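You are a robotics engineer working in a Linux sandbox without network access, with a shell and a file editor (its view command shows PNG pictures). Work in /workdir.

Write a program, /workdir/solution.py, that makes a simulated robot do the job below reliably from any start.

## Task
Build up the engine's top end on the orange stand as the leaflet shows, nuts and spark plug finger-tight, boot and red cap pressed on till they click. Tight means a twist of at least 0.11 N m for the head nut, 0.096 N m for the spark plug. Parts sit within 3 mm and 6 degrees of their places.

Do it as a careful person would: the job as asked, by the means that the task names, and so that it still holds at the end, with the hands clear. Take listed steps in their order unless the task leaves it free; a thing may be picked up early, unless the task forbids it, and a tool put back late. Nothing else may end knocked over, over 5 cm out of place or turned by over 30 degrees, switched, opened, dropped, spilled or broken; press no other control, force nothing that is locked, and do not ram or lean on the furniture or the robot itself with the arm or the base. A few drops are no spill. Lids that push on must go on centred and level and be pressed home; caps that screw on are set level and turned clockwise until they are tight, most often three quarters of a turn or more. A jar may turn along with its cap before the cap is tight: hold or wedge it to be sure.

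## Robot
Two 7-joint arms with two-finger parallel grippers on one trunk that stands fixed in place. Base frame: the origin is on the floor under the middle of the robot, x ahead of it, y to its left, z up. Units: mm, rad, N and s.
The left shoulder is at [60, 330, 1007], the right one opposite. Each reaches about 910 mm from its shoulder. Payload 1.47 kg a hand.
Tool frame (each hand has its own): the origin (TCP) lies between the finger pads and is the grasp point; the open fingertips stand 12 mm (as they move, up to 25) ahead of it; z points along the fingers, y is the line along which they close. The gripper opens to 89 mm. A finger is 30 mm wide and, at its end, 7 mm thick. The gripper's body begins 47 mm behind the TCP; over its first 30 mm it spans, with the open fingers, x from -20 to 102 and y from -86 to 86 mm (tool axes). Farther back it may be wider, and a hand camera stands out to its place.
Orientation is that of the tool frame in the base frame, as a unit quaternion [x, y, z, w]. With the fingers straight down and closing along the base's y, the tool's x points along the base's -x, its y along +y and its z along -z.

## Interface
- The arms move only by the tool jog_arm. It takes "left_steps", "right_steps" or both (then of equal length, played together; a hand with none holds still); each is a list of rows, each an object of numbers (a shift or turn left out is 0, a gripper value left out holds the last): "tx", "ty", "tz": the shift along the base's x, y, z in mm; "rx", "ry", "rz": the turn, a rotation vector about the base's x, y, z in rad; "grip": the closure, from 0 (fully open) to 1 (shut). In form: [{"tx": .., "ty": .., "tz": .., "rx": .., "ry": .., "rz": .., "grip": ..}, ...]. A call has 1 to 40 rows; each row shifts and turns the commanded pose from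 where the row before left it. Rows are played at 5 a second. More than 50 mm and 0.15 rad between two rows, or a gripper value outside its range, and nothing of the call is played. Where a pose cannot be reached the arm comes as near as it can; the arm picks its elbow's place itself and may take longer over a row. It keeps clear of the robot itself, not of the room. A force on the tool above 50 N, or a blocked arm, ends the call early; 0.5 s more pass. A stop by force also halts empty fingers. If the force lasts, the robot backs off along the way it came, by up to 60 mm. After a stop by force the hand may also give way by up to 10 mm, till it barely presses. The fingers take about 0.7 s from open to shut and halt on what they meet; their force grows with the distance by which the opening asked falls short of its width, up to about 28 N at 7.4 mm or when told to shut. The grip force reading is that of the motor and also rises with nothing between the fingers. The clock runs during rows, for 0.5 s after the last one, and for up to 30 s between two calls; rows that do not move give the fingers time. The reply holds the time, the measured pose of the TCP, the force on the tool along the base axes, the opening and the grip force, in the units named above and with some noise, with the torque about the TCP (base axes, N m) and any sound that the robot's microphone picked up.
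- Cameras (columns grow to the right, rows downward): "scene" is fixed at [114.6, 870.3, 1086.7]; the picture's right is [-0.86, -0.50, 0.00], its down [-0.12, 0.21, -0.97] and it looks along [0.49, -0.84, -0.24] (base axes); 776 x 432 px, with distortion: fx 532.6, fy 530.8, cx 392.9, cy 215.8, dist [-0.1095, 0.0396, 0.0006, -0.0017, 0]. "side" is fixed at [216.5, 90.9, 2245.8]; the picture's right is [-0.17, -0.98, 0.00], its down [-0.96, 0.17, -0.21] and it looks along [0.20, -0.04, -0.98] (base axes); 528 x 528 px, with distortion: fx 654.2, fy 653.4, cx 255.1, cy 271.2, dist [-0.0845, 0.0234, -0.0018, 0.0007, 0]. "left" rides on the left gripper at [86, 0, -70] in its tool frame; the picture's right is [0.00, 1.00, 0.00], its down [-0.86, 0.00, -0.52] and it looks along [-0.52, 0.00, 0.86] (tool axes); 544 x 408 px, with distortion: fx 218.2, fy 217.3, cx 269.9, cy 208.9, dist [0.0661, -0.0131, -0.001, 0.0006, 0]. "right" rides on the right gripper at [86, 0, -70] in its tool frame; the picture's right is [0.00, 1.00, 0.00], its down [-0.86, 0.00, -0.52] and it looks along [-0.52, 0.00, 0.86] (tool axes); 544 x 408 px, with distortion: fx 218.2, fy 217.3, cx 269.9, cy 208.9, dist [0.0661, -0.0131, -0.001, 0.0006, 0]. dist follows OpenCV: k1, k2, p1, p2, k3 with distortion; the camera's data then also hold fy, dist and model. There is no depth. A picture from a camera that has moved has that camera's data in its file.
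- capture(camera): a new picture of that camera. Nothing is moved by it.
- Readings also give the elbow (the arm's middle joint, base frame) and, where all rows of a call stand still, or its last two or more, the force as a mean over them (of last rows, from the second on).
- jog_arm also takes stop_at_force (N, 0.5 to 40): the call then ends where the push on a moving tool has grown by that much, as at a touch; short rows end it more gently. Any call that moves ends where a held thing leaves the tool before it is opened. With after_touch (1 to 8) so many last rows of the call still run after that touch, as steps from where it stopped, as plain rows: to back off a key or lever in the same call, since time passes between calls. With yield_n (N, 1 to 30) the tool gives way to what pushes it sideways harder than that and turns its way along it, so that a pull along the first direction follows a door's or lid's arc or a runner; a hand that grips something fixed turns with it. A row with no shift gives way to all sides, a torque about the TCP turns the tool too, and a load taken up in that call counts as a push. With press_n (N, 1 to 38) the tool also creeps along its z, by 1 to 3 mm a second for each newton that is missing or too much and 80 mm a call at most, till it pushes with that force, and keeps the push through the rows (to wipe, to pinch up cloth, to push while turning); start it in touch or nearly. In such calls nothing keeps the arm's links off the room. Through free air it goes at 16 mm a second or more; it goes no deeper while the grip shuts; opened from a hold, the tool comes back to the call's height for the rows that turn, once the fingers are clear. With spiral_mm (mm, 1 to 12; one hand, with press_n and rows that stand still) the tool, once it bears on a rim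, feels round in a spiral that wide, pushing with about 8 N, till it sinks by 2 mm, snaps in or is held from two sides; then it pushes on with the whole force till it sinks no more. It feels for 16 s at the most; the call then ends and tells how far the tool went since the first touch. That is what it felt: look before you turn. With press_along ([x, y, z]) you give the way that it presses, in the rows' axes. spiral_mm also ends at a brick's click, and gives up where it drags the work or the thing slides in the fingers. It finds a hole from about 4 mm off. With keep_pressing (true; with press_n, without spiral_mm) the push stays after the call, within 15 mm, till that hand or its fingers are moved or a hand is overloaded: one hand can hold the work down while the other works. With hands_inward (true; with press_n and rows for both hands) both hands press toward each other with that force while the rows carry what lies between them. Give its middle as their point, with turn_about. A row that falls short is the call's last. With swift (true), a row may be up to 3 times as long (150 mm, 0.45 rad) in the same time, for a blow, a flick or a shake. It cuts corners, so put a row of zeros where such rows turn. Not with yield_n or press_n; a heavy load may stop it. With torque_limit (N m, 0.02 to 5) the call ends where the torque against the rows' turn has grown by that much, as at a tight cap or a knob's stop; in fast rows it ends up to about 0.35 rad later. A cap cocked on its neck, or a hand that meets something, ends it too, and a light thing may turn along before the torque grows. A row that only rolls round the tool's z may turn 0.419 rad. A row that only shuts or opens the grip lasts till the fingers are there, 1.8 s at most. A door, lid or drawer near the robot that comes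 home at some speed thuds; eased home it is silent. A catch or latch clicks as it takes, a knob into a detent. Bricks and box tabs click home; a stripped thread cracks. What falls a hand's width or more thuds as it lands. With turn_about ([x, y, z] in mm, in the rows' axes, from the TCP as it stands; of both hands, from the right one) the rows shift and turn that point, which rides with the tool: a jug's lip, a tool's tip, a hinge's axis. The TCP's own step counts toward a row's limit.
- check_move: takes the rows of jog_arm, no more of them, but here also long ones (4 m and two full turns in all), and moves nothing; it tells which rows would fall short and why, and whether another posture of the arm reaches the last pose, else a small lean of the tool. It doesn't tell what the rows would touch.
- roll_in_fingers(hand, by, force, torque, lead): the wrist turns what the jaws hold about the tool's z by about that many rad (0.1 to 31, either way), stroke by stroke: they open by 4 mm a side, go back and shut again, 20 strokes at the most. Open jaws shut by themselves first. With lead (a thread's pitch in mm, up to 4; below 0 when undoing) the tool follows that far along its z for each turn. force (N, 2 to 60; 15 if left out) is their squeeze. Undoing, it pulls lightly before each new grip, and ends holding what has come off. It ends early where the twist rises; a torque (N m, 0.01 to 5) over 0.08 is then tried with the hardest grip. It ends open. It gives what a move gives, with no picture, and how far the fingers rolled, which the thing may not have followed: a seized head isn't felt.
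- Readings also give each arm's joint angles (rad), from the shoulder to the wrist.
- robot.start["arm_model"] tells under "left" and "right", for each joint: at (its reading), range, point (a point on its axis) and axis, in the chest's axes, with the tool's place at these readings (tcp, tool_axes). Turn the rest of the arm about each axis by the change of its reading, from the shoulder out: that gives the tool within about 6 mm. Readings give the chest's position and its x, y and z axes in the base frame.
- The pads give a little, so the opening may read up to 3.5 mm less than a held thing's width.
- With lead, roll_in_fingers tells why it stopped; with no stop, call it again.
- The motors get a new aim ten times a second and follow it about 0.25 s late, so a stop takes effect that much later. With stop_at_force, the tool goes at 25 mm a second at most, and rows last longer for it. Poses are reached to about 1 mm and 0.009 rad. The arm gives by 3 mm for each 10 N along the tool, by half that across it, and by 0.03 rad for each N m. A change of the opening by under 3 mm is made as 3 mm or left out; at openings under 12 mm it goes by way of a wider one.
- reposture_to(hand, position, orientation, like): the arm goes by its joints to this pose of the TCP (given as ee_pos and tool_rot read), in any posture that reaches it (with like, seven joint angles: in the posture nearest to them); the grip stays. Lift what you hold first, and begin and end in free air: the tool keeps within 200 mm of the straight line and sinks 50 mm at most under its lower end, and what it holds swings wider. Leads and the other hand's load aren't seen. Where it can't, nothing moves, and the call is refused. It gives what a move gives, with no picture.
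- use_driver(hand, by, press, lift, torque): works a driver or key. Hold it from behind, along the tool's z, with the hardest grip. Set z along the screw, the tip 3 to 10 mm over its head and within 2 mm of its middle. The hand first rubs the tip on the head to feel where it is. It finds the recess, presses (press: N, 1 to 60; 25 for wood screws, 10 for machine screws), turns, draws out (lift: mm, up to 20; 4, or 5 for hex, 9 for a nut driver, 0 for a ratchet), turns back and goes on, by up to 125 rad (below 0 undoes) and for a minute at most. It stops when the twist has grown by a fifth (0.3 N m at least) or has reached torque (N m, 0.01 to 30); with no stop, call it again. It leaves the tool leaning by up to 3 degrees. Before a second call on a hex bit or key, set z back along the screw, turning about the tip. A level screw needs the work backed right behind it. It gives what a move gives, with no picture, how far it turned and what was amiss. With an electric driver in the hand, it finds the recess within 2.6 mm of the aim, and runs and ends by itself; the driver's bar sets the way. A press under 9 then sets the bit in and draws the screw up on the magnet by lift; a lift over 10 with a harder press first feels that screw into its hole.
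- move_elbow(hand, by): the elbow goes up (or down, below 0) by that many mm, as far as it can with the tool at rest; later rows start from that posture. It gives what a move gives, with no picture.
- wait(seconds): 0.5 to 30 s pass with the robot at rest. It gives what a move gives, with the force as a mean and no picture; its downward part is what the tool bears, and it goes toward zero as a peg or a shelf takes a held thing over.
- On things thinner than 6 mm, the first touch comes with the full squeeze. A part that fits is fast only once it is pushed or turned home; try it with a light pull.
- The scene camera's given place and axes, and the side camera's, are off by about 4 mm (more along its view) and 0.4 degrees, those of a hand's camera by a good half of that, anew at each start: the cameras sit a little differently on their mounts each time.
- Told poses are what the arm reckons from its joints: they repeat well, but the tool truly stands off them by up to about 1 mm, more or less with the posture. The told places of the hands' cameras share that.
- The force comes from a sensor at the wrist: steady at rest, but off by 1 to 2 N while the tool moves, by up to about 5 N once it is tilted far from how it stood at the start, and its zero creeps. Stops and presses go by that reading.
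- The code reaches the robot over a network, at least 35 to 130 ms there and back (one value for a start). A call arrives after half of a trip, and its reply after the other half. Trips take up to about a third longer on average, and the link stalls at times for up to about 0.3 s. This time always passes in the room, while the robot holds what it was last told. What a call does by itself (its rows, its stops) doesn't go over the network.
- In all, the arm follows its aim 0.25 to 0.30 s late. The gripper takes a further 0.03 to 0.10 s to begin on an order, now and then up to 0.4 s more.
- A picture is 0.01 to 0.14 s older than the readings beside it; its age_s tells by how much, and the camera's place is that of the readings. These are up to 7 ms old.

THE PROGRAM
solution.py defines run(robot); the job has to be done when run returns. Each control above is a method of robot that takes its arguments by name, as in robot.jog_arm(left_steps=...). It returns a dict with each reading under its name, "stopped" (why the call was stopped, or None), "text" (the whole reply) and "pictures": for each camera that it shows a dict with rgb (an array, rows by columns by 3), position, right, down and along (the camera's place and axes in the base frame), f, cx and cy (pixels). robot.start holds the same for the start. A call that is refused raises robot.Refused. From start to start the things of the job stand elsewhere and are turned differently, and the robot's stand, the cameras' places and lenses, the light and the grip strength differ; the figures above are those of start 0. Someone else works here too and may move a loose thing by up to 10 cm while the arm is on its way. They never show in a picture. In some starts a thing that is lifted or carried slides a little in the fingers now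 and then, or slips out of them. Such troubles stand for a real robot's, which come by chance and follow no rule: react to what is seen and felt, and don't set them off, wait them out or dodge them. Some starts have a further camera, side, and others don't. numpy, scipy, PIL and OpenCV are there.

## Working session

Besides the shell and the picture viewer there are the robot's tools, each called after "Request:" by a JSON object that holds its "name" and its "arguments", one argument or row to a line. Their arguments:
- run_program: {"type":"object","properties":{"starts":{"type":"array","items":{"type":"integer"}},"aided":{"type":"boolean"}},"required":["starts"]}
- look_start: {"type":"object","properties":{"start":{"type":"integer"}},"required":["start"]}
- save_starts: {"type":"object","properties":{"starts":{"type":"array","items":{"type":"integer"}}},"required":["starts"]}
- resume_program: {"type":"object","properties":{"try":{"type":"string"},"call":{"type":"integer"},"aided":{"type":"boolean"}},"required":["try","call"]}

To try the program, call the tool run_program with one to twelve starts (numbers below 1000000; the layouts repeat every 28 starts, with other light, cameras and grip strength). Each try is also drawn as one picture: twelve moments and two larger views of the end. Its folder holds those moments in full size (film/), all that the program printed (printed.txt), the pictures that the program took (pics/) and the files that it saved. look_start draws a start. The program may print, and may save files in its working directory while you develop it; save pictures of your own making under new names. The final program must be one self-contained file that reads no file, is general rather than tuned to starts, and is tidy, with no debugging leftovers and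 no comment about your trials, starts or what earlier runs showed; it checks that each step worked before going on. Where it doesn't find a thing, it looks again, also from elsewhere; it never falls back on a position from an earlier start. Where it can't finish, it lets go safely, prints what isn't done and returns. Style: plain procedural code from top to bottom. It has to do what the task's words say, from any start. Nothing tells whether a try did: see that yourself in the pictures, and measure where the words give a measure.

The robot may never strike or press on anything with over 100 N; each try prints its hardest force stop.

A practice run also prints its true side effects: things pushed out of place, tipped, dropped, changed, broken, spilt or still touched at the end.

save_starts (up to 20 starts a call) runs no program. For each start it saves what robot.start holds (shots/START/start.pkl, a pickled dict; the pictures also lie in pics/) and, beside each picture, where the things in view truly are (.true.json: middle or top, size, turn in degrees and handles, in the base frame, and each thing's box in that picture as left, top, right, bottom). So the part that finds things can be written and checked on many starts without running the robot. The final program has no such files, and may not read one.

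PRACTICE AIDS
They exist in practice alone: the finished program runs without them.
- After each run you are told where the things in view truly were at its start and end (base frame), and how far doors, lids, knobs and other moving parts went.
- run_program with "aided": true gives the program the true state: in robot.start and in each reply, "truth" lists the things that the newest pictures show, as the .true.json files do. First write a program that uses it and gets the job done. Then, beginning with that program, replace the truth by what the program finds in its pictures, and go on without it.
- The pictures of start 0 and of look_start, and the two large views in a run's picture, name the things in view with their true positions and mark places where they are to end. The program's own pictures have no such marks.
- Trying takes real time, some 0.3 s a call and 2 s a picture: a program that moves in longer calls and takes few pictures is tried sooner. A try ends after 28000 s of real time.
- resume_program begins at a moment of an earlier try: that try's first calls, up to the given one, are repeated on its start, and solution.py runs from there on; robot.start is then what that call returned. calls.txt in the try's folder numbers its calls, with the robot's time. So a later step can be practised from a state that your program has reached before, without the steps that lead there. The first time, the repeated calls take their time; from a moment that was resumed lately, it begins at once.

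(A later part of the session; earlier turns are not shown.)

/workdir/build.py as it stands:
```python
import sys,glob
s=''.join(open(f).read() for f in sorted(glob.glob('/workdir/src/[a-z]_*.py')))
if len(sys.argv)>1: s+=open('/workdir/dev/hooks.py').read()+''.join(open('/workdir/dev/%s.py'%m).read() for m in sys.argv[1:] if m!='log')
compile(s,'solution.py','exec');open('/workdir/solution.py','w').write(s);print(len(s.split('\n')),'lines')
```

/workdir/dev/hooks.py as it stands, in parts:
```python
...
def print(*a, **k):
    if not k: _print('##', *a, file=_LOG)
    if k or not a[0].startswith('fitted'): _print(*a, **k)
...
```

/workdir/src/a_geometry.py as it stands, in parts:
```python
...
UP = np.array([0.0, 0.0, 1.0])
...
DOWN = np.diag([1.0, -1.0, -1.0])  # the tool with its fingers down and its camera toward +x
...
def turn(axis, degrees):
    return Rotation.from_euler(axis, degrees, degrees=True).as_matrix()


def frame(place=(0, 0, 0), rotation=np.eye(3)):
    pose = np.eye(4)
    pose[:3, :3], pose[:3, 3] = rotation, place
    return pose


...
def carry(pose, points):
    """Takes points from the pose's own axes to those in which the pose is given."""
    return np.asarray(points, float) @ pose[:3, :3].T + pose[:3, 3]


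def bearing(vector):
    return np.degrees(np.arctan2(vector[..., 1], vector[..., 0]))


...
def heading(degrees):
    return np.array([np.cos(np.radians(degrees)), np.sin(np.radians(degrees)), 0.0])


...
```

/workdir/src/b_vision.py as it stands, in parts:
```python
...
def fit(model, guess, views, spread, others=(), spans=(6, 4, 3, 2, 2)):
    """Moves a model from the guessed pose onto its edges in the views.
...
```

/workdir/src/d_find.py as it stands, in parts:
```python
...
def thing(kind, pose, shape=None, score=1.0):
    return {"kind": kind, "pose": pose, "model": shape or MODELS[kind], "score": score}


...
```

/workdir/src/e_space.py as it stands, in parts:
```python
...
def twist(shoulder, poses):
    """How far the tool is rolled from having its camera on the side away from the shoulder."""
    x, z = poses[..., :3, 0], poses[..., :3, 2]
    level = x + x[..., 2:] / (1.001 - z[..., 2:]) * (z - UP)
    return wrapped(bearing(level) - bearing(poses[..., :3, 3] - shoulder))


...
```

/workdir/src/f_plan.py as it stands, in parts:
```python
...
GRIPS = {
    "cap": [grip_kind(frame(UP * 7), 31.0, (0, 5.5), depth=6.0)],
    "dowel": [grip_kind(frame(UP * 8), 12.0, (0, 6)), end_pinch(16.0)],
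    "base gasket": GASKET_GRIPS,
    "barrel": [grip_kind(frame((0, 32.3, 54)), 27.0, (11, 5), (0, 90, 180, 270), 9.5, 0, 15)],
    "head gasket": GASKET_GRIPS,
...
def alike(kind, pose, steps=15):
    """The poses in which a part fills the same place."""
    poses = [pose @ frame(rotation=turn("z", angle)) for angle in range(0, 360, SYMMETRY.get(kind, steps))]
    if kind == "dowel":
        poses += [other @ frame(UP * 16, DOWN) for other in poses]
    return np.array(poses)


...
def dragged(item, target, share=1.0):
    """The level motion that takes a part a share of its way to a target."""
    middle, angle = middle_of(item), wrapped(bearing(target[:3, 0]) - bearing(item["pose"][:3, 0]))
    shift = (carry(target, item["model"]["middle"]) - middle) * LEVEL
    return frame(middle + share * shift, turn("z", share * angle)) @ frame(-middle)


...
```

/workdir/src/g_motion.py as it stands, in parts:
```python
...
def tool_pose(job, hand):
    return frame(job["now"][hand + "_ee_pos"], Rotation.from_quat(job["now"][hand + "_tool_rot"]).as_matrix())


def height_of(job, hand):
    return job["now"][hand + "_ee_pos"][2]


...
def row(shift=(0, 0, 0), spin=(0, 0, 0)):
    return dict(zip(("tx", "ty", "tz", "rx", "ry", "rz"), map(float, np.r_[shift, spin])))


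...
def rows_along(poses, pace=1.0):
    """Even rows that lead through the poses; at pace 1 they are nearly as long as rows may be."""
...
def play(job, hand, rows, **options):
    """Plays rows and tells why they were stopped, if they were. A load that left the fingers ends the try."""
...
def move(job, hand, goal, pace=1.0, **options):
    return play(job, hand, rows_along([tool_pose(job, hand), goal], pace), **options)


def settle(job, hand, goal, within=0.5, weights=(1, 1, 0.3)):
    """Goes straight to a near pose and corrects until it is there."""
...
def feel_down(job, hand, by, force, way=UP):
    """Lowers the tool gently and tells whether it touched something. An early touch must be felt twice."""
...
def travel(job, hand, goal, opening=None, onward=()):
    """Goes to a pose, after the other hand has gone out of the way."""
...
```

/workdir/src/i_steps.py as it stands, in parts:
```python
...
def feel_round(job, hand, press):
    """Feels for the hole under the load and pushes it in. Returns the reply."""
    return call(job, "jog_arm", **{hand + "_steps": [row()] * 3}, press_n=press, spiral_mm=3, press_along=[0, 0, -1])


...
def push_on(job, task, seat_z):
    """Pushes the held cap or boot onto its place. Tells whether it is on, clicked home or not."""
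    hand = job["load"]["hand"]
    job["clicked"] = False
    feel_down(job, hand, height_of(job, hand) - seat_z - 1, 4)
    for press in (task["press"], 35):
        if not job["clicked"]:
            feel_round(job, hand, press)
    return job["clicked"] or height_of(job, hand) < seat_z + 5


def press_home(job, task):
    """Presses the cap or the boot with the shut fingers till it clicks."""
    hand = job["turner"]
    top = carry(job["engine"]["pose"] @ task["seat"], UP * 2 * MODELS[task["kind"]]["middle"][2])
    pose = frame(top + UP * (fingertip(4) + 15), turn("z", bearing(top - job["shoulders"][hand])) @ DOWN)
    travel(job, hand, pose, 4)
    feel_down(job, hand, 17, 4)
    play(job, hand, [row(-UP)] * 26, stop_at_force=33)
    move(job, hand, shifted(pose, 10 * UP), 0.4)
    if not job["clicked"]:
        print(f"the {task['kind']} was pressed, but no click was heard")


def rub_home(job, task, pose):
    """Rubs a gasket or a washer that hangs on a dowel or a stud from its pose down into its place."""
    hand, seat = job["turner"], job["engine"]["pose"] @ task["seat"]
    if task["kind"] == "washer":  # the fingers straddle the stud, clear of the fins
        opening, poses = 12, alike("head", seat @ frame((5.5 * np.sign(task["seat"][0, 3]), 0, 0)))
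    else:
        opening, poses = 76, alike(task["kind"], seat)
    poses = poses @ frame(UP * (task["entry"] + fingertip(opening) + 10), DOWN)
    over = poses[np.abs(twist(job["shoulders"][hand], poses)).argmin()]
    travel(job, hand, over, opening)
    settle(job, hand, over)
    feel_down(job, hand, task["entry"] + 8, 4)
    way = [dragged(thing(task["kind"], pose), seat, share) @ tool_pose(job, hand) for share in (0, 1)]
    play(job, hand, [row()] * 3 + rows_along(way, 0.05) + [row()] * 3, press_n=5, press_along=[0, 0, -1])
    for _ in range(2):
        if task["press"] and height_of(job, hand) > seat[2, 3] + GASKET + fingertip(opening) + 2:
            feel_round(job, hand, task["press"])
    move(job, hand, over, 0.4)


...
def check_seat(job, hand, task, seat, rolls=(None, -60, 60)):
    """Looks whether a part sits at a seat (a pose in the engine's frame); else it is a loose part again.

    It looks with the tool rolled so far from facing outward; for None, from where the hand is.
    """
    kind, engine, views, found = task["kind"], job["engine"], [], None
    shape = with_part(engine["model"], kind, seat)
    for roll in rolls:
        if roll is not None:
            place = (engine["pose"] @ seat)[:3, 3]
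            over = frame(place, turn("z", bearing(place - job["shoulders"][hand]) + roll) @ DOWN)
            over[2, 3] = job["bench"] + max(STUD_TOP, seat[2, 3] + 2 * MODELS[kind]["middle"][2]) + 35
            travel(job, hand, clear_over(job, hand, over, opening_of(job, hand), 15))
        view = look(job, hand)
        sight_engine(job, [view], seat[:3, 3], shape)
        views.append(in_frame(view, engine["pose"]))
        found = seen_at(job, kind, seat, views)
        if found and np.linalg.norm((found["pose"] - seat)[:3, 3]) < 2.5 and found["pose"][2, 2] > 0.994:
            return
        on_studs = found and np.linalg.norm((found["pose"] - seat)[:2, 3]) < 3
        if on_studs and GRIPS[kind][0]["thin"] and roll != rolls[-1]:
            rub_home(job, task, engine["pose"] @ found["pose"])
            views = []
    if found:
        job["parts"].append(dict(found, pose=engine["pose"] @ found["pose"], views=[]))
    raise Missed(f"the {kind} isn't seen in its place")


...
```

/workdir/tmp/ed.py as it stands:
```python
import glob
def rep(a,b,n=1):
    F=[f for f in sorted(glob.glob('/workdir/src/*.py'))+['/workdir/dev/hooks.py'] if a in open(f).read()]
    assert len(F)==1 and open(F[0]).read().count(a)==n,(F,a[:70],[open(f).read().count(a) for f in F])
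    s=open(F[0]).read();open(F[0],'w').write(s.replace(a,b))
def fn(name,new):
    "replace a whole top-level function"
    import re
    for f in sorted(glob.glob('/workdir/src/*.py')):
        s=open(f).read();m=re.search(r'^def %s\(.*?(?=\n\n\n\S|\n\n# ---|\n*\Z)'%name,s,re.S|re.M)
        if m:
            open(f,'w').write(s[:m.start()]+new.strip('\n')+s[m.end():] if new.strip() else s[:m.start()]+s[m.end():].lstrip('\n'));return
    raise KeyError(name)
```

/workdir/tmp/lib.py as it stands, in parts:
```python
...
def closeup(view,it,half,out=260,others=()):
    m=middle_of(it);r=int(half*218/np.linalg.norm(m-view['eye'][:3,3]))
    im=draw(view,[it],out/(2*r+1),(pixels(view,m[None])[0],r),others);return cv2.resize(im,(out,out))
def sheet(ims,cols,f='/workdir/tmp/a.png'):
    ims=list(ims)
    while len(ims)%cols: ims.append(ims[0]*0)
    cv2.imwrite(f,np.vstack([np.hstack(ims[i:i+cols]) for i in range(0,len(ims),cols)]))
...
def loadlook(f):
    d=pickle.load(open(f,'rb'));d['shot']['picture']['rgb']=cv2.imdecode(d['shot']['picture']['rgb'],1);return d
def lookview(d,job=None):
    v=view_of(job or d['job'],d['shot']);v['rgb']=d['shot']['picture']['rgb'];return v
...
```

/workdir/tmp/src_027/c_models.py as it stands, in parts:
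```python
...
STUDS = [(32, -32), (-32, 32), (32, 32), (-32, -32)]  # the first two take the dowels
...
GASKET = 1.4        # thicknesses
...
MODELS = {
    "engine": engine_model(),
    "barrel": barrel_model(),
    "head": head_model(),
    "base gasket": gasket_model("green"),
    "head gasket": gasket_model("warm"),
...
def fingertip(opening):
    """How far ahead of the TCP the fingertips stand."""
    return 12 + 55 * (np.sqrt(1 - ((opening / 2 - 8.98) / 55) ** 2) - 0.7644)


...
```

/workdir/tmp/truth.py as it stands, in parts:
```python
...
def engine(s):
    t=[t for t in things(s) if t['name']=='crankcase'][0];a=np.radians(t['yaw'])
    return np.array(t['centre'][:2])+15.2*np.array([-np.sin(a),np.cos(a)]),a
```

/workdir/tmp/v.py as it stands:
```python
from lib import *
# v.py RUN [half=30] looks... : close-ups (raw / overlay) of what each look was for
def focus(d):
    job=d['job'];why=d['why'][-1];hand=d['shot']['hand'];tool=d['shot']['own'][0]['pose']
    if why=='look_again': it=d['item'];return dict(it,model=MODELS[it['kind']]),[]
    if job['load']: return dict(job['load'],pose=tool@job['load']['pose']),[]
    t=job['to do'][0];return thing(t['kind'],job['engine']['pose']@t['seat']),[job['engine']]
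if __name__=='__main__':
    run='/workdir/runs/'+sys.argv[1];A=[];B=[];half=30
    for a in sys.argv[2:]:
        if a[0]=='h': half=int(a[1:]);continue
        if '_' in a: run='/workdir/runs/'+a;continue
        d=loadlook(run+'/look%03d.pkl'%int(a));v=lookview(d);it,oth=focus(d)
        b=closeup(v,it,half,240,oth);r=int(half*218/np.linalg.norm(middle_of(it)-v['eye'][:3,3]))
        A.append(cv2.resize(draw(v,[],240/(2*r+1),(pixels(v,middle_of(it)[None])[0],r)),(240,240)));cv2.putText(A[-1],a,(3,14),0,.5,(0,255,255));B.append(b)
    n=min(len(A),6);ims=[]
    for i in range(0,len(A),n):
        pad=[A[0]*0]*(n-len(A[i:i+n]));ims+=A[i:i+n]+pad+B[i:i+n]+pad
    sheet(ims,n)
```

Request:
{"name": "resume_program", "arguments": {
  "try": "033_start135",
  "call": 68
}}

```text
start 135: the program ran to its end; ended at 170 s after 17 calls; force stops 0; side effects: none; picture: runs/035_start135/film.png
truly, at the start (base frame, mm): crankcase middle [760.0, 91.0, 823.0], turned -91.0 degrees; base gasket middle [690.0, 455.0, 754.0], turned -145.0 degrees; cylinder barrel middle [826.0, 242.0, 779.0], turned -172.0 degrees; hollow dowel middle [649.0, 229.0, 757.0], turned 91.0 degrees; hollow dowel middle [623.0, 316.0, 757.0], turned -142.0 degrees; hollow dowel middle [591.0, 197.0, 757.0], turned 48.0 degrees; hollow dowel middle [618.0, 369.0, 757.0], turned 157.0 degrees; head gasket middle [775.0, -312.0, 754.0], turned -33.0 degrees; cylinder head middle [744.0, -135.0, 762.0], turned -88.0 degrees; copper washer middle [655.0, -82.0, 758.0], turned -90.0 degrees; copper washer middle [655.0, -142.0, 758.0], turned -90.0 degrees; copper washer middle [655.0, -202.0, 758.0], turned -90.0 degrees; copper washer middle [655.0, -262.0, 758.0],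 turned -90.0 degrees; head nut middle [765.0, -52.0, 755.0], turned 15.0 degrees; head nut middle [526.0, -293.0, 746.0], turned -150.0 degrees; head nut middle [669.0, -315.0, 755.0], turned -110.0 degrees
truly, at the end (base frame, mm): crankcase middle [648.0, 103.0, 823.0], turned -92.0 degrees; base gasket middle [690.0, 455.0, 754.0], turned -145.0 degrees; cylinder barrel middle [826.0, 242.0, 779.0], turned -172.0 degrees; hollow dowel middle [649.0, 229.0, 757.0], turned 91.0 degrees; hollow dowel middle [623.0, 316.0, 757.0], turned -142.0 degrees; hollow dowel middle [591.0, 197.0, 757.0], turned 48.0 degrees; hollow dowel middle [618.0, 369.0, 757.0], turned 157.0 degrees; head gasket middle [775.0, -312.0, 754.0], turned -33.0 degrees; cylinder head middle [744.0, -135.0, 762.0], turned -88.0 degrees; copper washer middle [655.0, -82.0, 758.0], turned -90.0 degrees; copper washer middle [655.0, -142.0, 758.0], turned -90.0 degrees; copper washer middle [655.0, -202.0, 758.0], turned -90.0 degrees; copper washer middle [655.0, -262.0, 758.0], turned -90.0 degrees; head nut middle [765.0, -52.0, 755.0], turned 15.0 degrees; head nut middle [526.0, -293.0, 746.0], turned -150.0 degrees; head nut middle [669.0, -315.0, 755.0], turned -110.0 degrees
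```

```bash
cd /workdir/tmp; cut -c1-240 ../runs/034_start127/log.txt; cut -c1-200 ../runs/035_start135/log.txt | tail -14; python v.py 034_start127 h22 1 2 3
```

```text
 look 1 ['check_seat']
 engine 0.64 0.37 [574.5  22.2 740.1] az-86.0 tilt0.0 raw [574.5  22.2 740.3] az-86.0 tilt0.0
 seen washer ['0.18/0.66', '0.92/0.95'] [-0.7  0.   8.4] az-0.0 tilt0.8 
 RUB_HOME
  .395 l j5 [540.7  58.  941.3] ln0 tw-57 F [-0.6, -0.7, 0.0] Mz -0.02 op 11.7 J [ 0.5  1.2 -1.3] 
  .396 l j1 [539.6  57.2 942.2] ln0 tw-56 F [-0.3, -0.2, -0.2] Mz -0.01 op 11.7 J [ 0.5  1.2 -1.3] 
  .398 l j6 [540.   57.  933.8] ln0 tw-56 F [-0.8, -0.1, 0.7] Mz -0.02 op 12.1 J [ 0.5  1.2 -1.3] stopped in row 5 (left hand): FORCE
  .399 l j4 [540.3  57.  933.7] ln0 tw-56 F [-0.6, 0.2, 0.1] Mz -0.02 op 12.1 J [ 0.5  1.2 -1.3] stopped in row 3 (left hand): FORCE
  .401 l j7 [540.6  56.8 931.4] ln0 tw-56 F [-0.5, 1.1, 4.6] Mz -0.01 op 12.9 J [ 0.5  1.2 -1.3] 
  .401 l j1 [538.9  57.1 938.7] ln0 tw-56 F [-0.3, -1.0, -0.7] Mz -0.02 op 11.7 J [ 0.5  1.2 -1.3] 
 .403 l j5 [540.2  51.5 947.7] ln0 tw-60 F [-0.4, -0.4, -0.3] Mz -0.02 op 11.7 J [ 0.5  1.2 -1.4] 
 look 2 ['check_seat']
 engine 0.64 0.35 [574.4  22.5 740.1] az-85.9 tilt0.0 raw [574.4  22.7 740.2] az-85.9 tilt0.1
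 seen washer ['0.29/0.49', '0.43/0.77'] [-0.3 -0.5  8.9] az-0.0 tilt0.5 
 RUB_HOME
  .405 l j5 [539.7  58.  941.7] ln0 tw-56 F [-0.1, -0.6, -0.3] Mz -0.01 op 11.7 J [ 0.5  1.2 -1.3] 
  .407 l j6 [540.1  57.7 919.6] ln0 tw-56 F [-0.1, -1.3, 0.7] Mz -0.02 op 12.1 J [ 0.5  1.1 -1.3] 
  .409 l j7 [540.2  57.8 919.5] ln0 tw-56 F [-3.0, 0.4, 5.7] Mz -0.01 op 11.7 J [ 0.5  1.1 -1.3] 
  .410 l j2 [540.2  57.2 939.2] ln0 tw-56 F [-0.4, -0.1, -0.4] Mz -0.02 op 11.7 J [ 0.5  1.2 -1.3] 
 .415 l j19 [540.1  53.2 946.3] ln0 tw60 F [-0.6, -0.3, -0.2] Mz -0.01 op 11.7 J [0.8 1.4 0.5] 
 look 3 ['check_seat']
 engine 0.73 0.33 [574.5  21.7 740.1] az-86.0 tilt0.0 raw [574.5  21.7 740. ] az-86.0 tilt0.0
 seen washer ['0.15/0.77', '0.33/0.83'] [-0.1 -0.2  8.1] az0.0 tilt0.7 
## ended: the washer isn't seen in its place
 lower to 829.0
  .133 l j5 [585.9 104.4 829.9] ln14 tw22 F [-0.1, 0.0, 0.7] Mz 0.02 op 30.8 J [-0.4  0.5  0.7] 
  .150 l j3 [585.8 105.6 829.1] ln10 tw20 F [8.8, -4.4, 5.3] Mz 0.03 op 30.8 J [-0.3  0.6  0.6] the left tool went since the first touch: [-0.3, 1.4, -0.6]
  .158 l j3 [588.4 105.5 827.4] ln3 tw17 F [-0.2, -0.4, 1.0] Mz 0.01 op 30.8 J [-0.2  0.8  0.5] the left tool went since the first touch: [2.7, -0.3, -1.6] | stopped in row 3 (left hand): it sank and 
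 lowered True
 .160 l j7 [588.6 105.7 877.7] ln3 tw17 F [0.0, -0.2, -0.2] Mz 0.01 op 38.1 J [-0.2  0.9  0.4] heard: snap
 PRESS_HOME
  .162 l j7 [591.2 103.6 857.6] ln0 tw0 F [0.0, -0.3, 0.3] Mz 0.01 op 4.0 J [-0.2  0.9  0.1] 
  .164 l j5 [591.4 103.5 856.5] ln0 tw0 F [-0.3, -0.1, 0.6] Mz 0.01 op 4.0 J [-0.2  0.9  0.1] stopped in row 3 (left hand): FORCE
  .169 l j26 [597.4 104.  853.8] ln5 tw1 F [-0.2, -0.8, 0.5] Mz 0.0 op 4.0 J [-0.3  0.8  0.2] stopped in row 26 (left hand): FORCE
  .170 l j2 [589.5 104.1 866.4] ln0 tw0 F [-0.1, -0.3, -0.1] Mz 0.01 op 4.0 J [-0.2  1.   0.1] 
 look 2 ['check_seat']
 engine 0.70 0.58 [662.1 103.1 739.6] az-91.7 tilt0.0 raw [662.1 103.1 740. ] az-91.7 tilt0.1
 seen cap ['0.92/0.78', '0.44/0.74'] [-0.2  0.2 -0.3] az0.1 tilt0.8 
```

View /workdir/tmp/a.png

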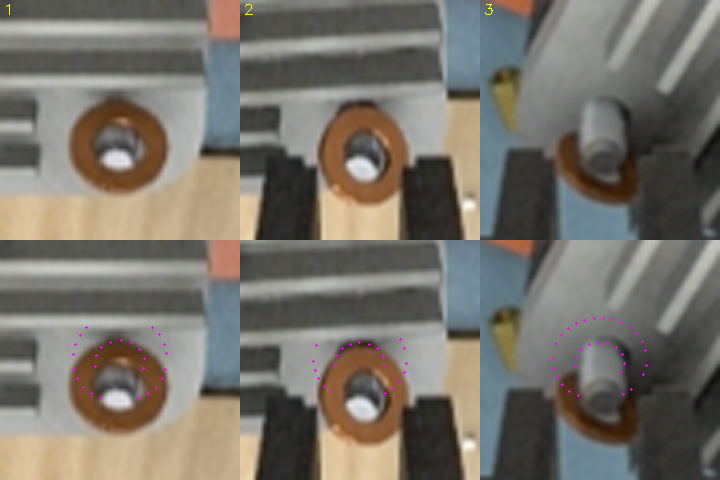

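```bash
cd /workdir/tmp; python - <<'E'
from lib import *
V=[];ims=[]
for k in (57,60,61,65,69,70,75,76,81,82):
    d=loadlook('/workdir/runs/033_start127/look%03d.pkl'%k);v=lookview(d);V.append(v);E=d['job']['engine']['pose']
stud=carry(E,np.array([-32,32,0.]));print([carry(E,np.array([*s,0.])) for s in STUDS])
stud=min([carry(E,np.array([*s,0.])) for s in STUDS],key=lambda p:np.linalg.norm(p[:2]-[540,52]))
for z in (900,903,906):
    p,s,_=fit(MODELS['washer'],frame([stud[0],stud[1],z]),V,[3,3,4,10,10,1],[],(8,6,4,3,2,2));print(p[:3,3],p[:3,2],s)
for v in V:
    ims.append(closeup(v,thing('washer',p),16,280))
for k in (1,2,3):
    v=lookview(loadlook('/workdir/runs/034_start127/look%03d.pkl'%k));ims.append(closeup(v,thing('washer',p),16,280))
sheet(ims,5)
E
grep -H "seen washer.* 8.6" ../runs/0*/log.txt
```

```text
[array([545.29, -12.17, 740.05]), array([604.3 ,  56.45, 740.05]), array([609.11,  -7.37, 740.05]), array([540.48,  51.65, 740.05])]
[540.21  53.05 901.34] [-0.   -0.24  0.97] 0.37410092532353517
[540.23  53.03 902.15] [ 0.04 -0.34  0.94] 0.381675664468829
[540.03  52.06 903.41] [-0.09 -0.25  0.96] 0.2785529964029792
../runs/033_start127/log.txt:  seen washer ['0.14/0.66', '0.93/0.95'] [-0.7  0.1  8.6] az0.0 tilt0.8 
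../runs/033_start131/log.txt:  seen washer ['0.16/0.65', '0.46/0.95'] [-0.4 -0.   8.6] az0.1 tilt0.3 
```

View /workdir/tmp/a.png

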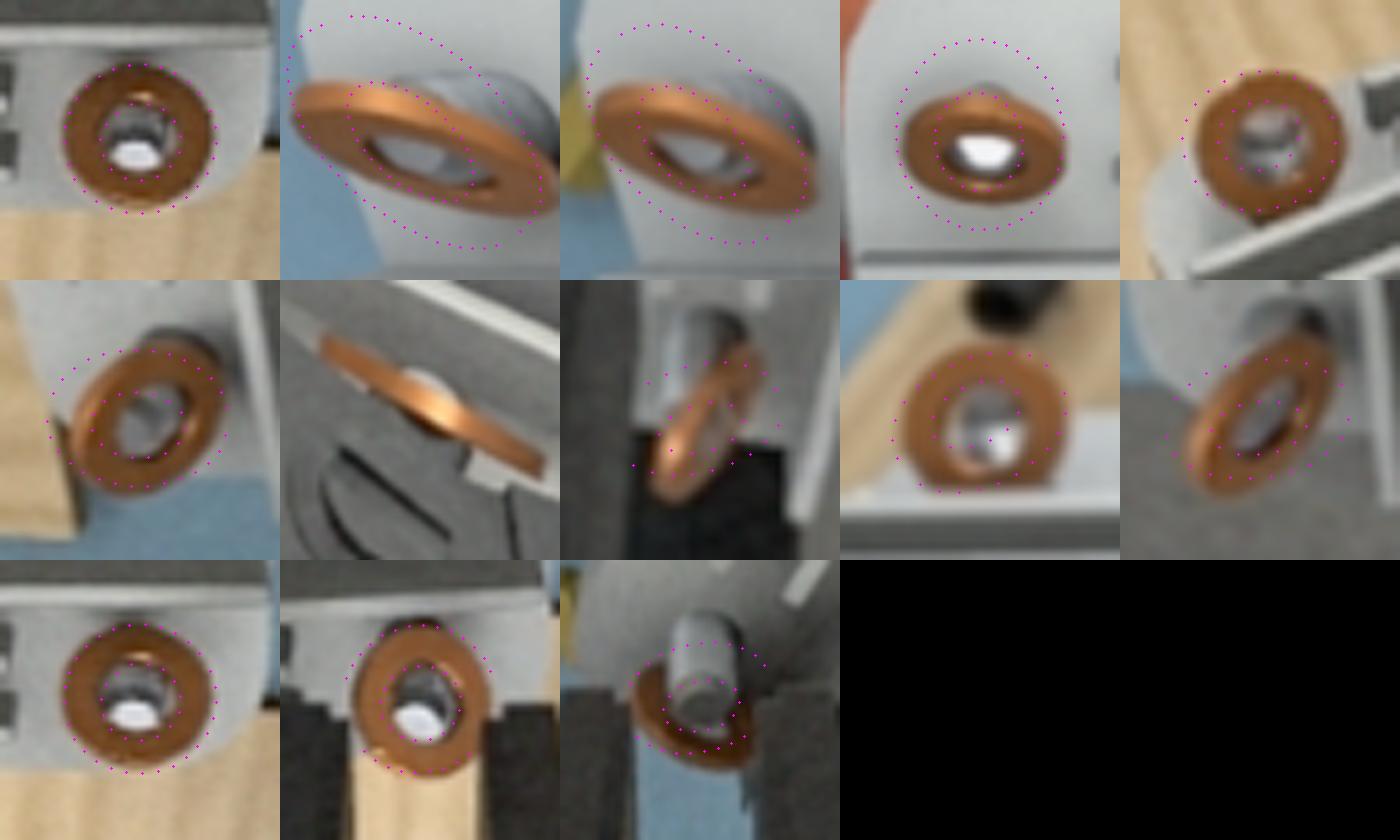

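```bash
cd /workdir/tmp; cat > e26.py <<'E'
from ed import *
fn('rub_home','''
def rub_home(job, task, pose):
    """Rubs a gasket that hangs on a dowel, or a washer on its stud's tip, from its pose down into its place."""
    hand, seat = job["turner"], job["engine"]["pose"] @ task["seat"]
    opening = 4 if task["kind"] == "washer" else 76
    poses = alike(task["kind"], seat) @ frame(UP * (task["entry"] + fingertip(opening) + 10), DOWN)
    over = poses[np.abs(twist(job["shoulders"][hand], poses)).argmin()]
    travel(job, hand, over, opening)
    settle(job, hand, over)
    feel_down(job, hand, task["entry"] + 10, 4)
    way = [dragged(thing(task["kind"], pose), seat, share) @ tool_pose(job, hand) for share in (0, 1)]
    play(job, hand, [row()] * 3 + rows_along(way, 0.05) + [row()] * 3, press_n=5, press_along=[0, 0, -1])
    for _ in range(2):
        if height_of(job, hand) > seat[2, 3] + GASKET + fingertip(opening) + 2:
            feel_round(job, hand, 5)
    move(job, hand, over, 0.4)
''')
rep('''        if on_studs and GRIPS[kind][0]["thin"] and roll != rolls[-1]:
            rub_home(job, task, engine["pose"] @ found["pose"])''','''        if roll != rolls[-1] and (kind == "washer" or on_studs and kind.endswith("gasket")):
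            rub_home(job, task, engine["pose"] @ (found["pose"] if on_studs else seat))''')
rep('''    play(job, hand, [row(-UP)] * 26, stop_at_force=33)
''','''    for press in (task["press"], 35):
        if not job["clicked"]:
            play(job, hand, [row()] * 8, press_n=press)
''')
E
python e26.py; grep -B8 -A3 "seen washer.* 8.6" ../runs/033_start131/log.txt | cut -c1-150; k=$(grep -B3 "seen washer.* 8.6" ../runs/033_start131/log.txt | grep "look " | awk '{printf "%03d",$2}'); 
python mkres.py 033_start127 look057 'check_seat(job, "left", task, task["seat"])' 033_start127 step18 'do_step(job, task)' 033_start131 look$k 'check_seat(job, min(HANDS, key=lambda h: height_of(job, h)), task, task["seat"])'; cd ..; python build.py resume
```

```text
  .641 l j1 [702.2 188.1 936. ] ln0 tw-67 F [0.0, -0.2, 0.0] Mz 0.02 op 16.8 J [ 0.5  1.4 -1.4] 
  .642 l j1 [701.5 187.4 936.1] ln0 tw-67 F [-0.3, -0.3, -0.1] Mz 0.01 op 16.8 J [ 0.5  1.4 -1.4] 
  lower to 915.7 drop 12.9
   .644 l j2 [702.  187.6 929.9] ln0 tw-67 F [-0.2, -0.3, 0.2] Mz 0.02 op 16.8 J [ 0.5  1.4 -1.4] stopped in row 2 (left hand): FORCE
  lowered True
  .646 l j6 [701.2 188.1 968.1] ln0 tw-67 F [0.0, -0.3, -0.1] Mz 0.02 op 23.5 J [ 0.5  1.5 -1.4] 
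  look 91 ['check_seat']
  engine 0.68 0.37 [677.6 141.3 740.1] az-79.3 tilt0.0 raw [677.5 141.2 739.7] az-79.3 tilt0.1
  seen washer ['0.16/0.65', '0.46/0.95'] [-0.4 -0.   8.6] az0.1 tilt0.3 
## fitted: washer
 STEP 10 washer t 645.7 real 1415
  plan washer left c5.5 [ 610.4 -215.8  782.2] op31 w17
033_start127 call ['273', '393.0', 's', 'jog_arm'] 393.0
033_start127 call ['620', '1121.3', 's', 'jog_arm'] 1121.3
033_start131 call ['413', '645.7', 's', 'jog_arm'] 645.7
2297 lines
```

Request:
{"name": "resume_program", "arguments": {
  "try": "033_start127",
  "call": 273
}}

```text
start 127: the program ran to its end; ended at 489 s after 28 calls; force stops 0; side effects: none; picture: runs/036_start127/film.png
truly, at the start (base frame, mm): crankcase middle [559.0, 22.0, 823.0], turned -86.0 degrees; base gasket middle [566.0, 351.0, 756.0], turned -12.0 degrees; cylinder barrel middle [620.0, 180.0, 779.0], turned -97.0 degrees; hollow dowel middle [431.0, 450.0, 748.0], turned 117.0 degrees; hollow dowel middle [533.0, 151.0, 757.0], turned -170.0 degrees; hollow dowel middle [381.0, 388.0, 748.0], turned -74.0 degrees; hollow dowel middle [633.0, 437.0, 757.0], turned -179.0 degrees; head gasket middle [661.0, -334.0, 755.0], turned 174.0 degrees; cylinder head middle [620.0, -184.0, 762.0], turned 54.0 degrees; copper washer middle [505.0, -132.0, 758.0], turned -90.0 degrees; copper washer middle [505.0, -192.0, 758.0], turned -90.0 degrees; copper washer middle [505.0, -252.0, 758.0], turned -90.0 degrees; copper washer middle [505.0, -312.0, 758.0], turned -90.0 degrees; head nut middle [440.0, 35.0, 746.0], turned -46.0 degrees; head nut middle [443.0, -326.0, 755.0], turned -102.0 degrees; head nut middle [380.0, -404.0, 746.0], turned -63.0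 degrees
truly, at the end (base frame, mm): crankcase middle [559.0, 22.0, 823.0], turned -86.0 degrees; base gasket middle [575.0, 23.0, 817.0], turned 4.0 degrees; cylinder barrel middle [575.0, 17.0, 847.0], turned -86.0 degrees; cylinder head middle [574.0, 22.0, 892.0], turned 94.0 degrees; copper washer middle [604.0, 57.0, 894.0], turned -162.0 degrees; copper washer middle [541.0, 44.0, 900.0], turned -102.0 degrees; copper washer middle [505.0, -252.0, 758.0], turned -90.0 degrees; copper washer middle [505.0, -312.0, 758.0], turned -90.0 degrees; head nut middle [440.0, 35.0, 746.0], turned -46.0 degrees; head nut middle [443.0, -326.0, 755.0], turned -102.0 degrees; head nut middle [380.0, -404.0, 746.0], turned -63.0 degrees; head nut middle [382.0, -179.0, 746.0], turned 0.0 degrees; spark plug middle [518.0, 262.0, 757.0], turned 3.0 degrees; plug boot middle [426.0, 310.0, 759.0], turned -1.0 degrees; inlet cap middle [502.0, 18.0, 812.0], turned -87.0 degrees; leaflet middle [825.0, 75.0, 873.0], turned -87.0 degrees
ended: the washer isn't seen in its place
```

```bash
cd /workdir/tmp; cut -c1-240 ../runs/036_start127/log.txt; python v.py 036_start127 h18 1 2 3
```

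```text
 look 1 ['check_seat']
 engine 0.64 0.37 [574.5  22.2 740.1] az-86.0 tilt0.0 raw [574.5  22.2 740.3] az-86.0 tilt0.0
 seen washer ['0.16/0.66', '0.94/0.95'] [-0.7  0.   8.4] az-0.0 tilt1.1 
 RUB_HOME
  .396 l j12 [541.6  52.  941.7] ln0 tw4 F [-0.2, -0.4, -0.1] Mz -0.02 op 3.5 J [ 0.7  1.3 -0.4] 
  .397 l j1 [539.9  52.3 941.8] ln0 tw4 F [0.0, -0.1, 0.1] Mz -0.01 op 3.5 J [ 0.7  1.3 -0.4] 
  .398 l j1 [540.6  51.3 941.4] ln0 tw4 F [-0.2, -0.3, 0.0] Mz -0.02 op 3.5 J [ 0.7  1.3 -0.4] 
  .399 l j1 [539.8  52.4 941.8] ln0 tw4 F [-0.3, -0.1, -0.5] Mz -0.01 op 3.5 J [ 0.7  1.3 -0.4] 
  .400 l j1 [540.4  51.8 940.7] ln0 tw4 F [-0.4, -0.3, -0.3] Mz -0.01 op 3.5 J [ 0.7  1.3 -0.4] 
  .401 l j7 [540.9  51.9 934.3] ln0 tw4 F [-0.4, -0.5, 0.0] Mz -0.01 op 3.5 J [ 0.7  1.3 -0.4] stopped in row 4 (left hand): FORCE
  .402 l j5 [540.7  51.5 933.9] ln0 tw4 F [-0.2, -0.5, -0.2] Mz -0.01 op 3.1 J [ 0.7  1.3 -0.4] stopped in row 3 (left hand): FORCE
  .404 l j7 [541.3  51.2 933.7] ln0 tw4 F [-0.5, 0.1, 4.7] Mz -0.01 op 0.0 J [ 0.7  1.3 -0.4] 
  .421 l j3 [542.2  47.  932. ] ln0 tw4 F [-1.8, -0.5, 4.6] Mz -0.01 op 3.5 J [ 0.7  1.3 -0.4] the left tool went since the first touch: [0.8, -4.2, -1.7]
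  .438 l j3 [541.9  45.6 932. ] ln0 tw4 F [-3.7, 1.1, 6.4] Mz 0.0 op 3.1 J [ 0.6  1.2 -0.3] the left tool went since the first touch: [-0.1, -1.4, 0.1]
  .439 l j1 [540.7  51.5 939. ] ln0 tw5 F [-0.5, -0.5, -0.2] Mz -0.01 op 3.5 J [ 0.6  1.3 -0.3] 
 .442 l j13 [541.3  52.5 947.1] ln0 tw-60 F [-0.2, -0.4, -0.1] Mz -0.01 op 3.5 J [ 0.4  1.2 -1.3] 
 look 2 ['check_seat']
 engine 0.67 0.36 [574.3  22.  740.1] az-85.9 tilt0.0 raw [574.4  22.2 740. ] az-85.9 tilt0.1
 seen washer ['0.31/0.49', '0.33/0.61'] [0.1 0.3 7.4] az-0.0 tilt0.6 
 RUB_HOME
  .446 l j12 [540.7  51.4 941.2] ln0 tw4 F [-0.7, -0.1, 0.1] Mz -0.01 op 3.5 J [ 0.6  1.3 -0.3] 
  .446 l j1 [540.2  51.6 942.2] ln0 tw4 F [-0.8, -0.6, -0.4] Mz -0.02 op 3.5 J [ 0.6  1.2 -0.3] 
  .448 l j7 [540.1  51.9 932.5] ln0 tw4 F [0.6, 0.3, 1.0] Mz 0.0 op 3.5 J [ 0.6  1.2 -0.3] stopped in row 5 (left hand): FORCE
  .449 l j4 [540.1  51.9 932.5] ln0 tw4 F [-0.1, 0.1, 1.0] Mz -0.01 op 3.5 J [ 0.6  1.2 -0.3] stopped in row 2 (left hand): FORCE
  .451 l j7 [540.   51.7 932.1] ln1 tw4 F [0.1, 0.5, 4.4] Mz 0.01 op 3.1 J [ 0.6  1.2 -0.3] 
  .468 l j3 [543.7  54.9 932.1] ln0 tw4 F [-2.2, 0.2, 5.4] Mz -0.03 op 3.5 J [ 0.6  1.2 -0.3] the left tool went since the first touch: [3.5, 3.0, 0.0]
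  .485 l j3 [539.2  54.7 931.9] ln0 tw4 F [0.2, -1.9, 4.7] Mz -0.02 op 3.5 J [ 0.6  1.2 -0.3] the left tool went since the first touch: [-4.2, -0.1, 0.0]
  .486 l j1 [539.3  52.  938.8] ln0 tw4 F [-0.3, -0.5, -0.2] Mz -0.02 op 3.5 J [ 0.6  1.2 -0.3] 
 .488 l j11 [540.5  51.9 947. ] ln0 tw60 F [0.0, -0.4, 0.1] Mz -0.02 op 3.5 J [0.7 1.3 0.6] 
 look 3 ['check_seat']
 engine 0.73 0.33 [574.5  21.8 740.1] az-86.0 tilt0.0 raw [574.5  21.8 739.9] az-86.0 tilt0.0
 seen washer ['0.25/0.70', '0.22/0.55'] None 
## ended: the washer isn't seen in its place
```

View /workdir/tmp/a.png

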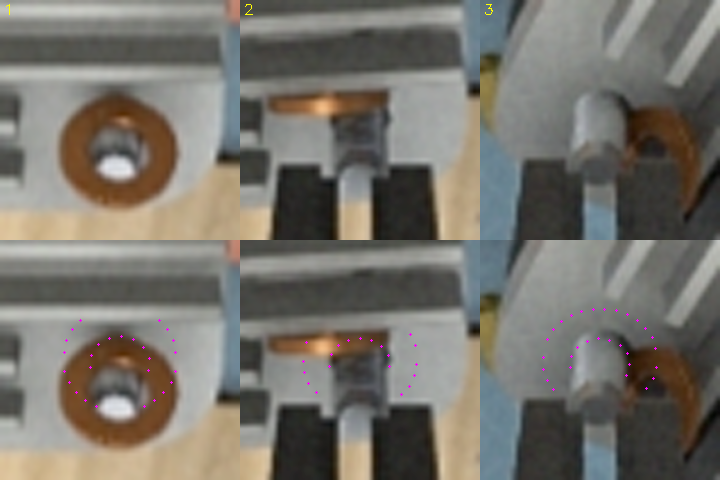

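```bash
cd /workdir/tmp; cat > h1.py <<'E'
from lib import *
def best(V,stud,others=()):
    R=[]
    for a in range(0,360,45):
      for t in (25,45):
        rot=turn('z',a)@turn('y',t)
        R.append(fit(MODELS['washer'],frame(np.r_[stud[:2],904.5]+2*heading(a),rot),V,[2,2,2,15,15,15],others,(6,4,3,2,2)))
    return sorted(R,key=lambda r:-r[1])
def show(r,stud): p=r[0];return '%.2f d%s z%.1f tilt%.0f low%.0f'%(r[1],(carry(p,UP)-stud)[:2].round(1),carry(p,UP)[2],np.degrees(np.arccos(p[2,2])),bearing(p[:3,2]))
ims=[]
for run,ks,near in (('033_start127',(57,60,61,65,69,70,76,81,82),(540,52)),('033_start131',range(91,106),(702,178))):
    V=[]
    for k in ks:
        d=loadlook('/workdir/runs/%s/look%03d.pkl'%(run,k))
        if d['why'][-1]=='look_again' or d['job']['to do'][0]['kind']=='nut' and run[-1]=='1': continue
        V.append(lookview(d));E=d['job']['engine']['pose']
    stud=min([carry(E,np.array([*s,0.])) for s in STUDS],key=lambda p:np.linalg.norm(p[:2]-near))
    R=best(V,stud);print(run,stud,[show(r,stud) for r in R[:3]])
    print(' single',[show(r,stud) for r in best(V[:1],stud)[:8]])
    ims+=[closeup(v,thing('washer',R[0][0]),16,240) for v in V[:6]]
sheet(ims,6)
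E
OMP_NUM_THREADS=1 python h1.py
```

```text
033_start127 [540.48  51.65 740.05] ['0.70 d[ 0.2 -0.9] z904.3 tilt57 low-91', '0.40 d[ 0.2 -2.2] z905.3 tilt32 low-90', '0.35 d[ 0.4 -1.5] z904.8 tilt53 low-69']
 single ['0.88 d[-0.2 -0.1] z904.1 tilt9 low-8', '0.87 d[-0.2  0.1] z903.7 tilt10 low9', '0.86 d[-0.3 -0.5] z904.6 tilt57 low-94', '0.83 d[-0.6 -0. ] z903.9 tilt9 low176', '0.80 d[-0.5 -0.6] z904.2 tilt20 low-145', '0.79 d[-0.4 -0.6] z904.3 tilt37 low-128', '0.76 d[-0.5 -0.7] z904.3 tilt23 low-133', '0.68 d[-0.2 -0.9] z904.6 tilt39 low-40']
033_start131 [703.12 178.44 740.15] ['0.57 d[-0.   0.1] z904.5 tilt42 low-16', '0.49 d[ 0.5 -0. ] z905.0 tilt30 low-12', '0.49 d[-0.1 -0.5] z905.3 tilt35 low-16']
 single ['0.88 d[0.1 0.1] z904.9 tilt46 low-11', '0.87 d[0.1 0.1] z905.1 tilt47 low-12', '0.87 d[ 0.2 -0.3] z905.6 tilt47 low-14', '0.87 d[ 0.2 -0.4] z905.6 tilt49 low-14', '0.82 d[-0.1 -0.2] z905.3 tilt52 low-139', '0.79 d[-0.1 -0.2] z905.4 tilt50 low-139', '0.71 d[0.1 0.4] z904.6 tilt37 low-1', '0.67 d[-0.3  0.3] z904.8 tilt43 low-147']
```

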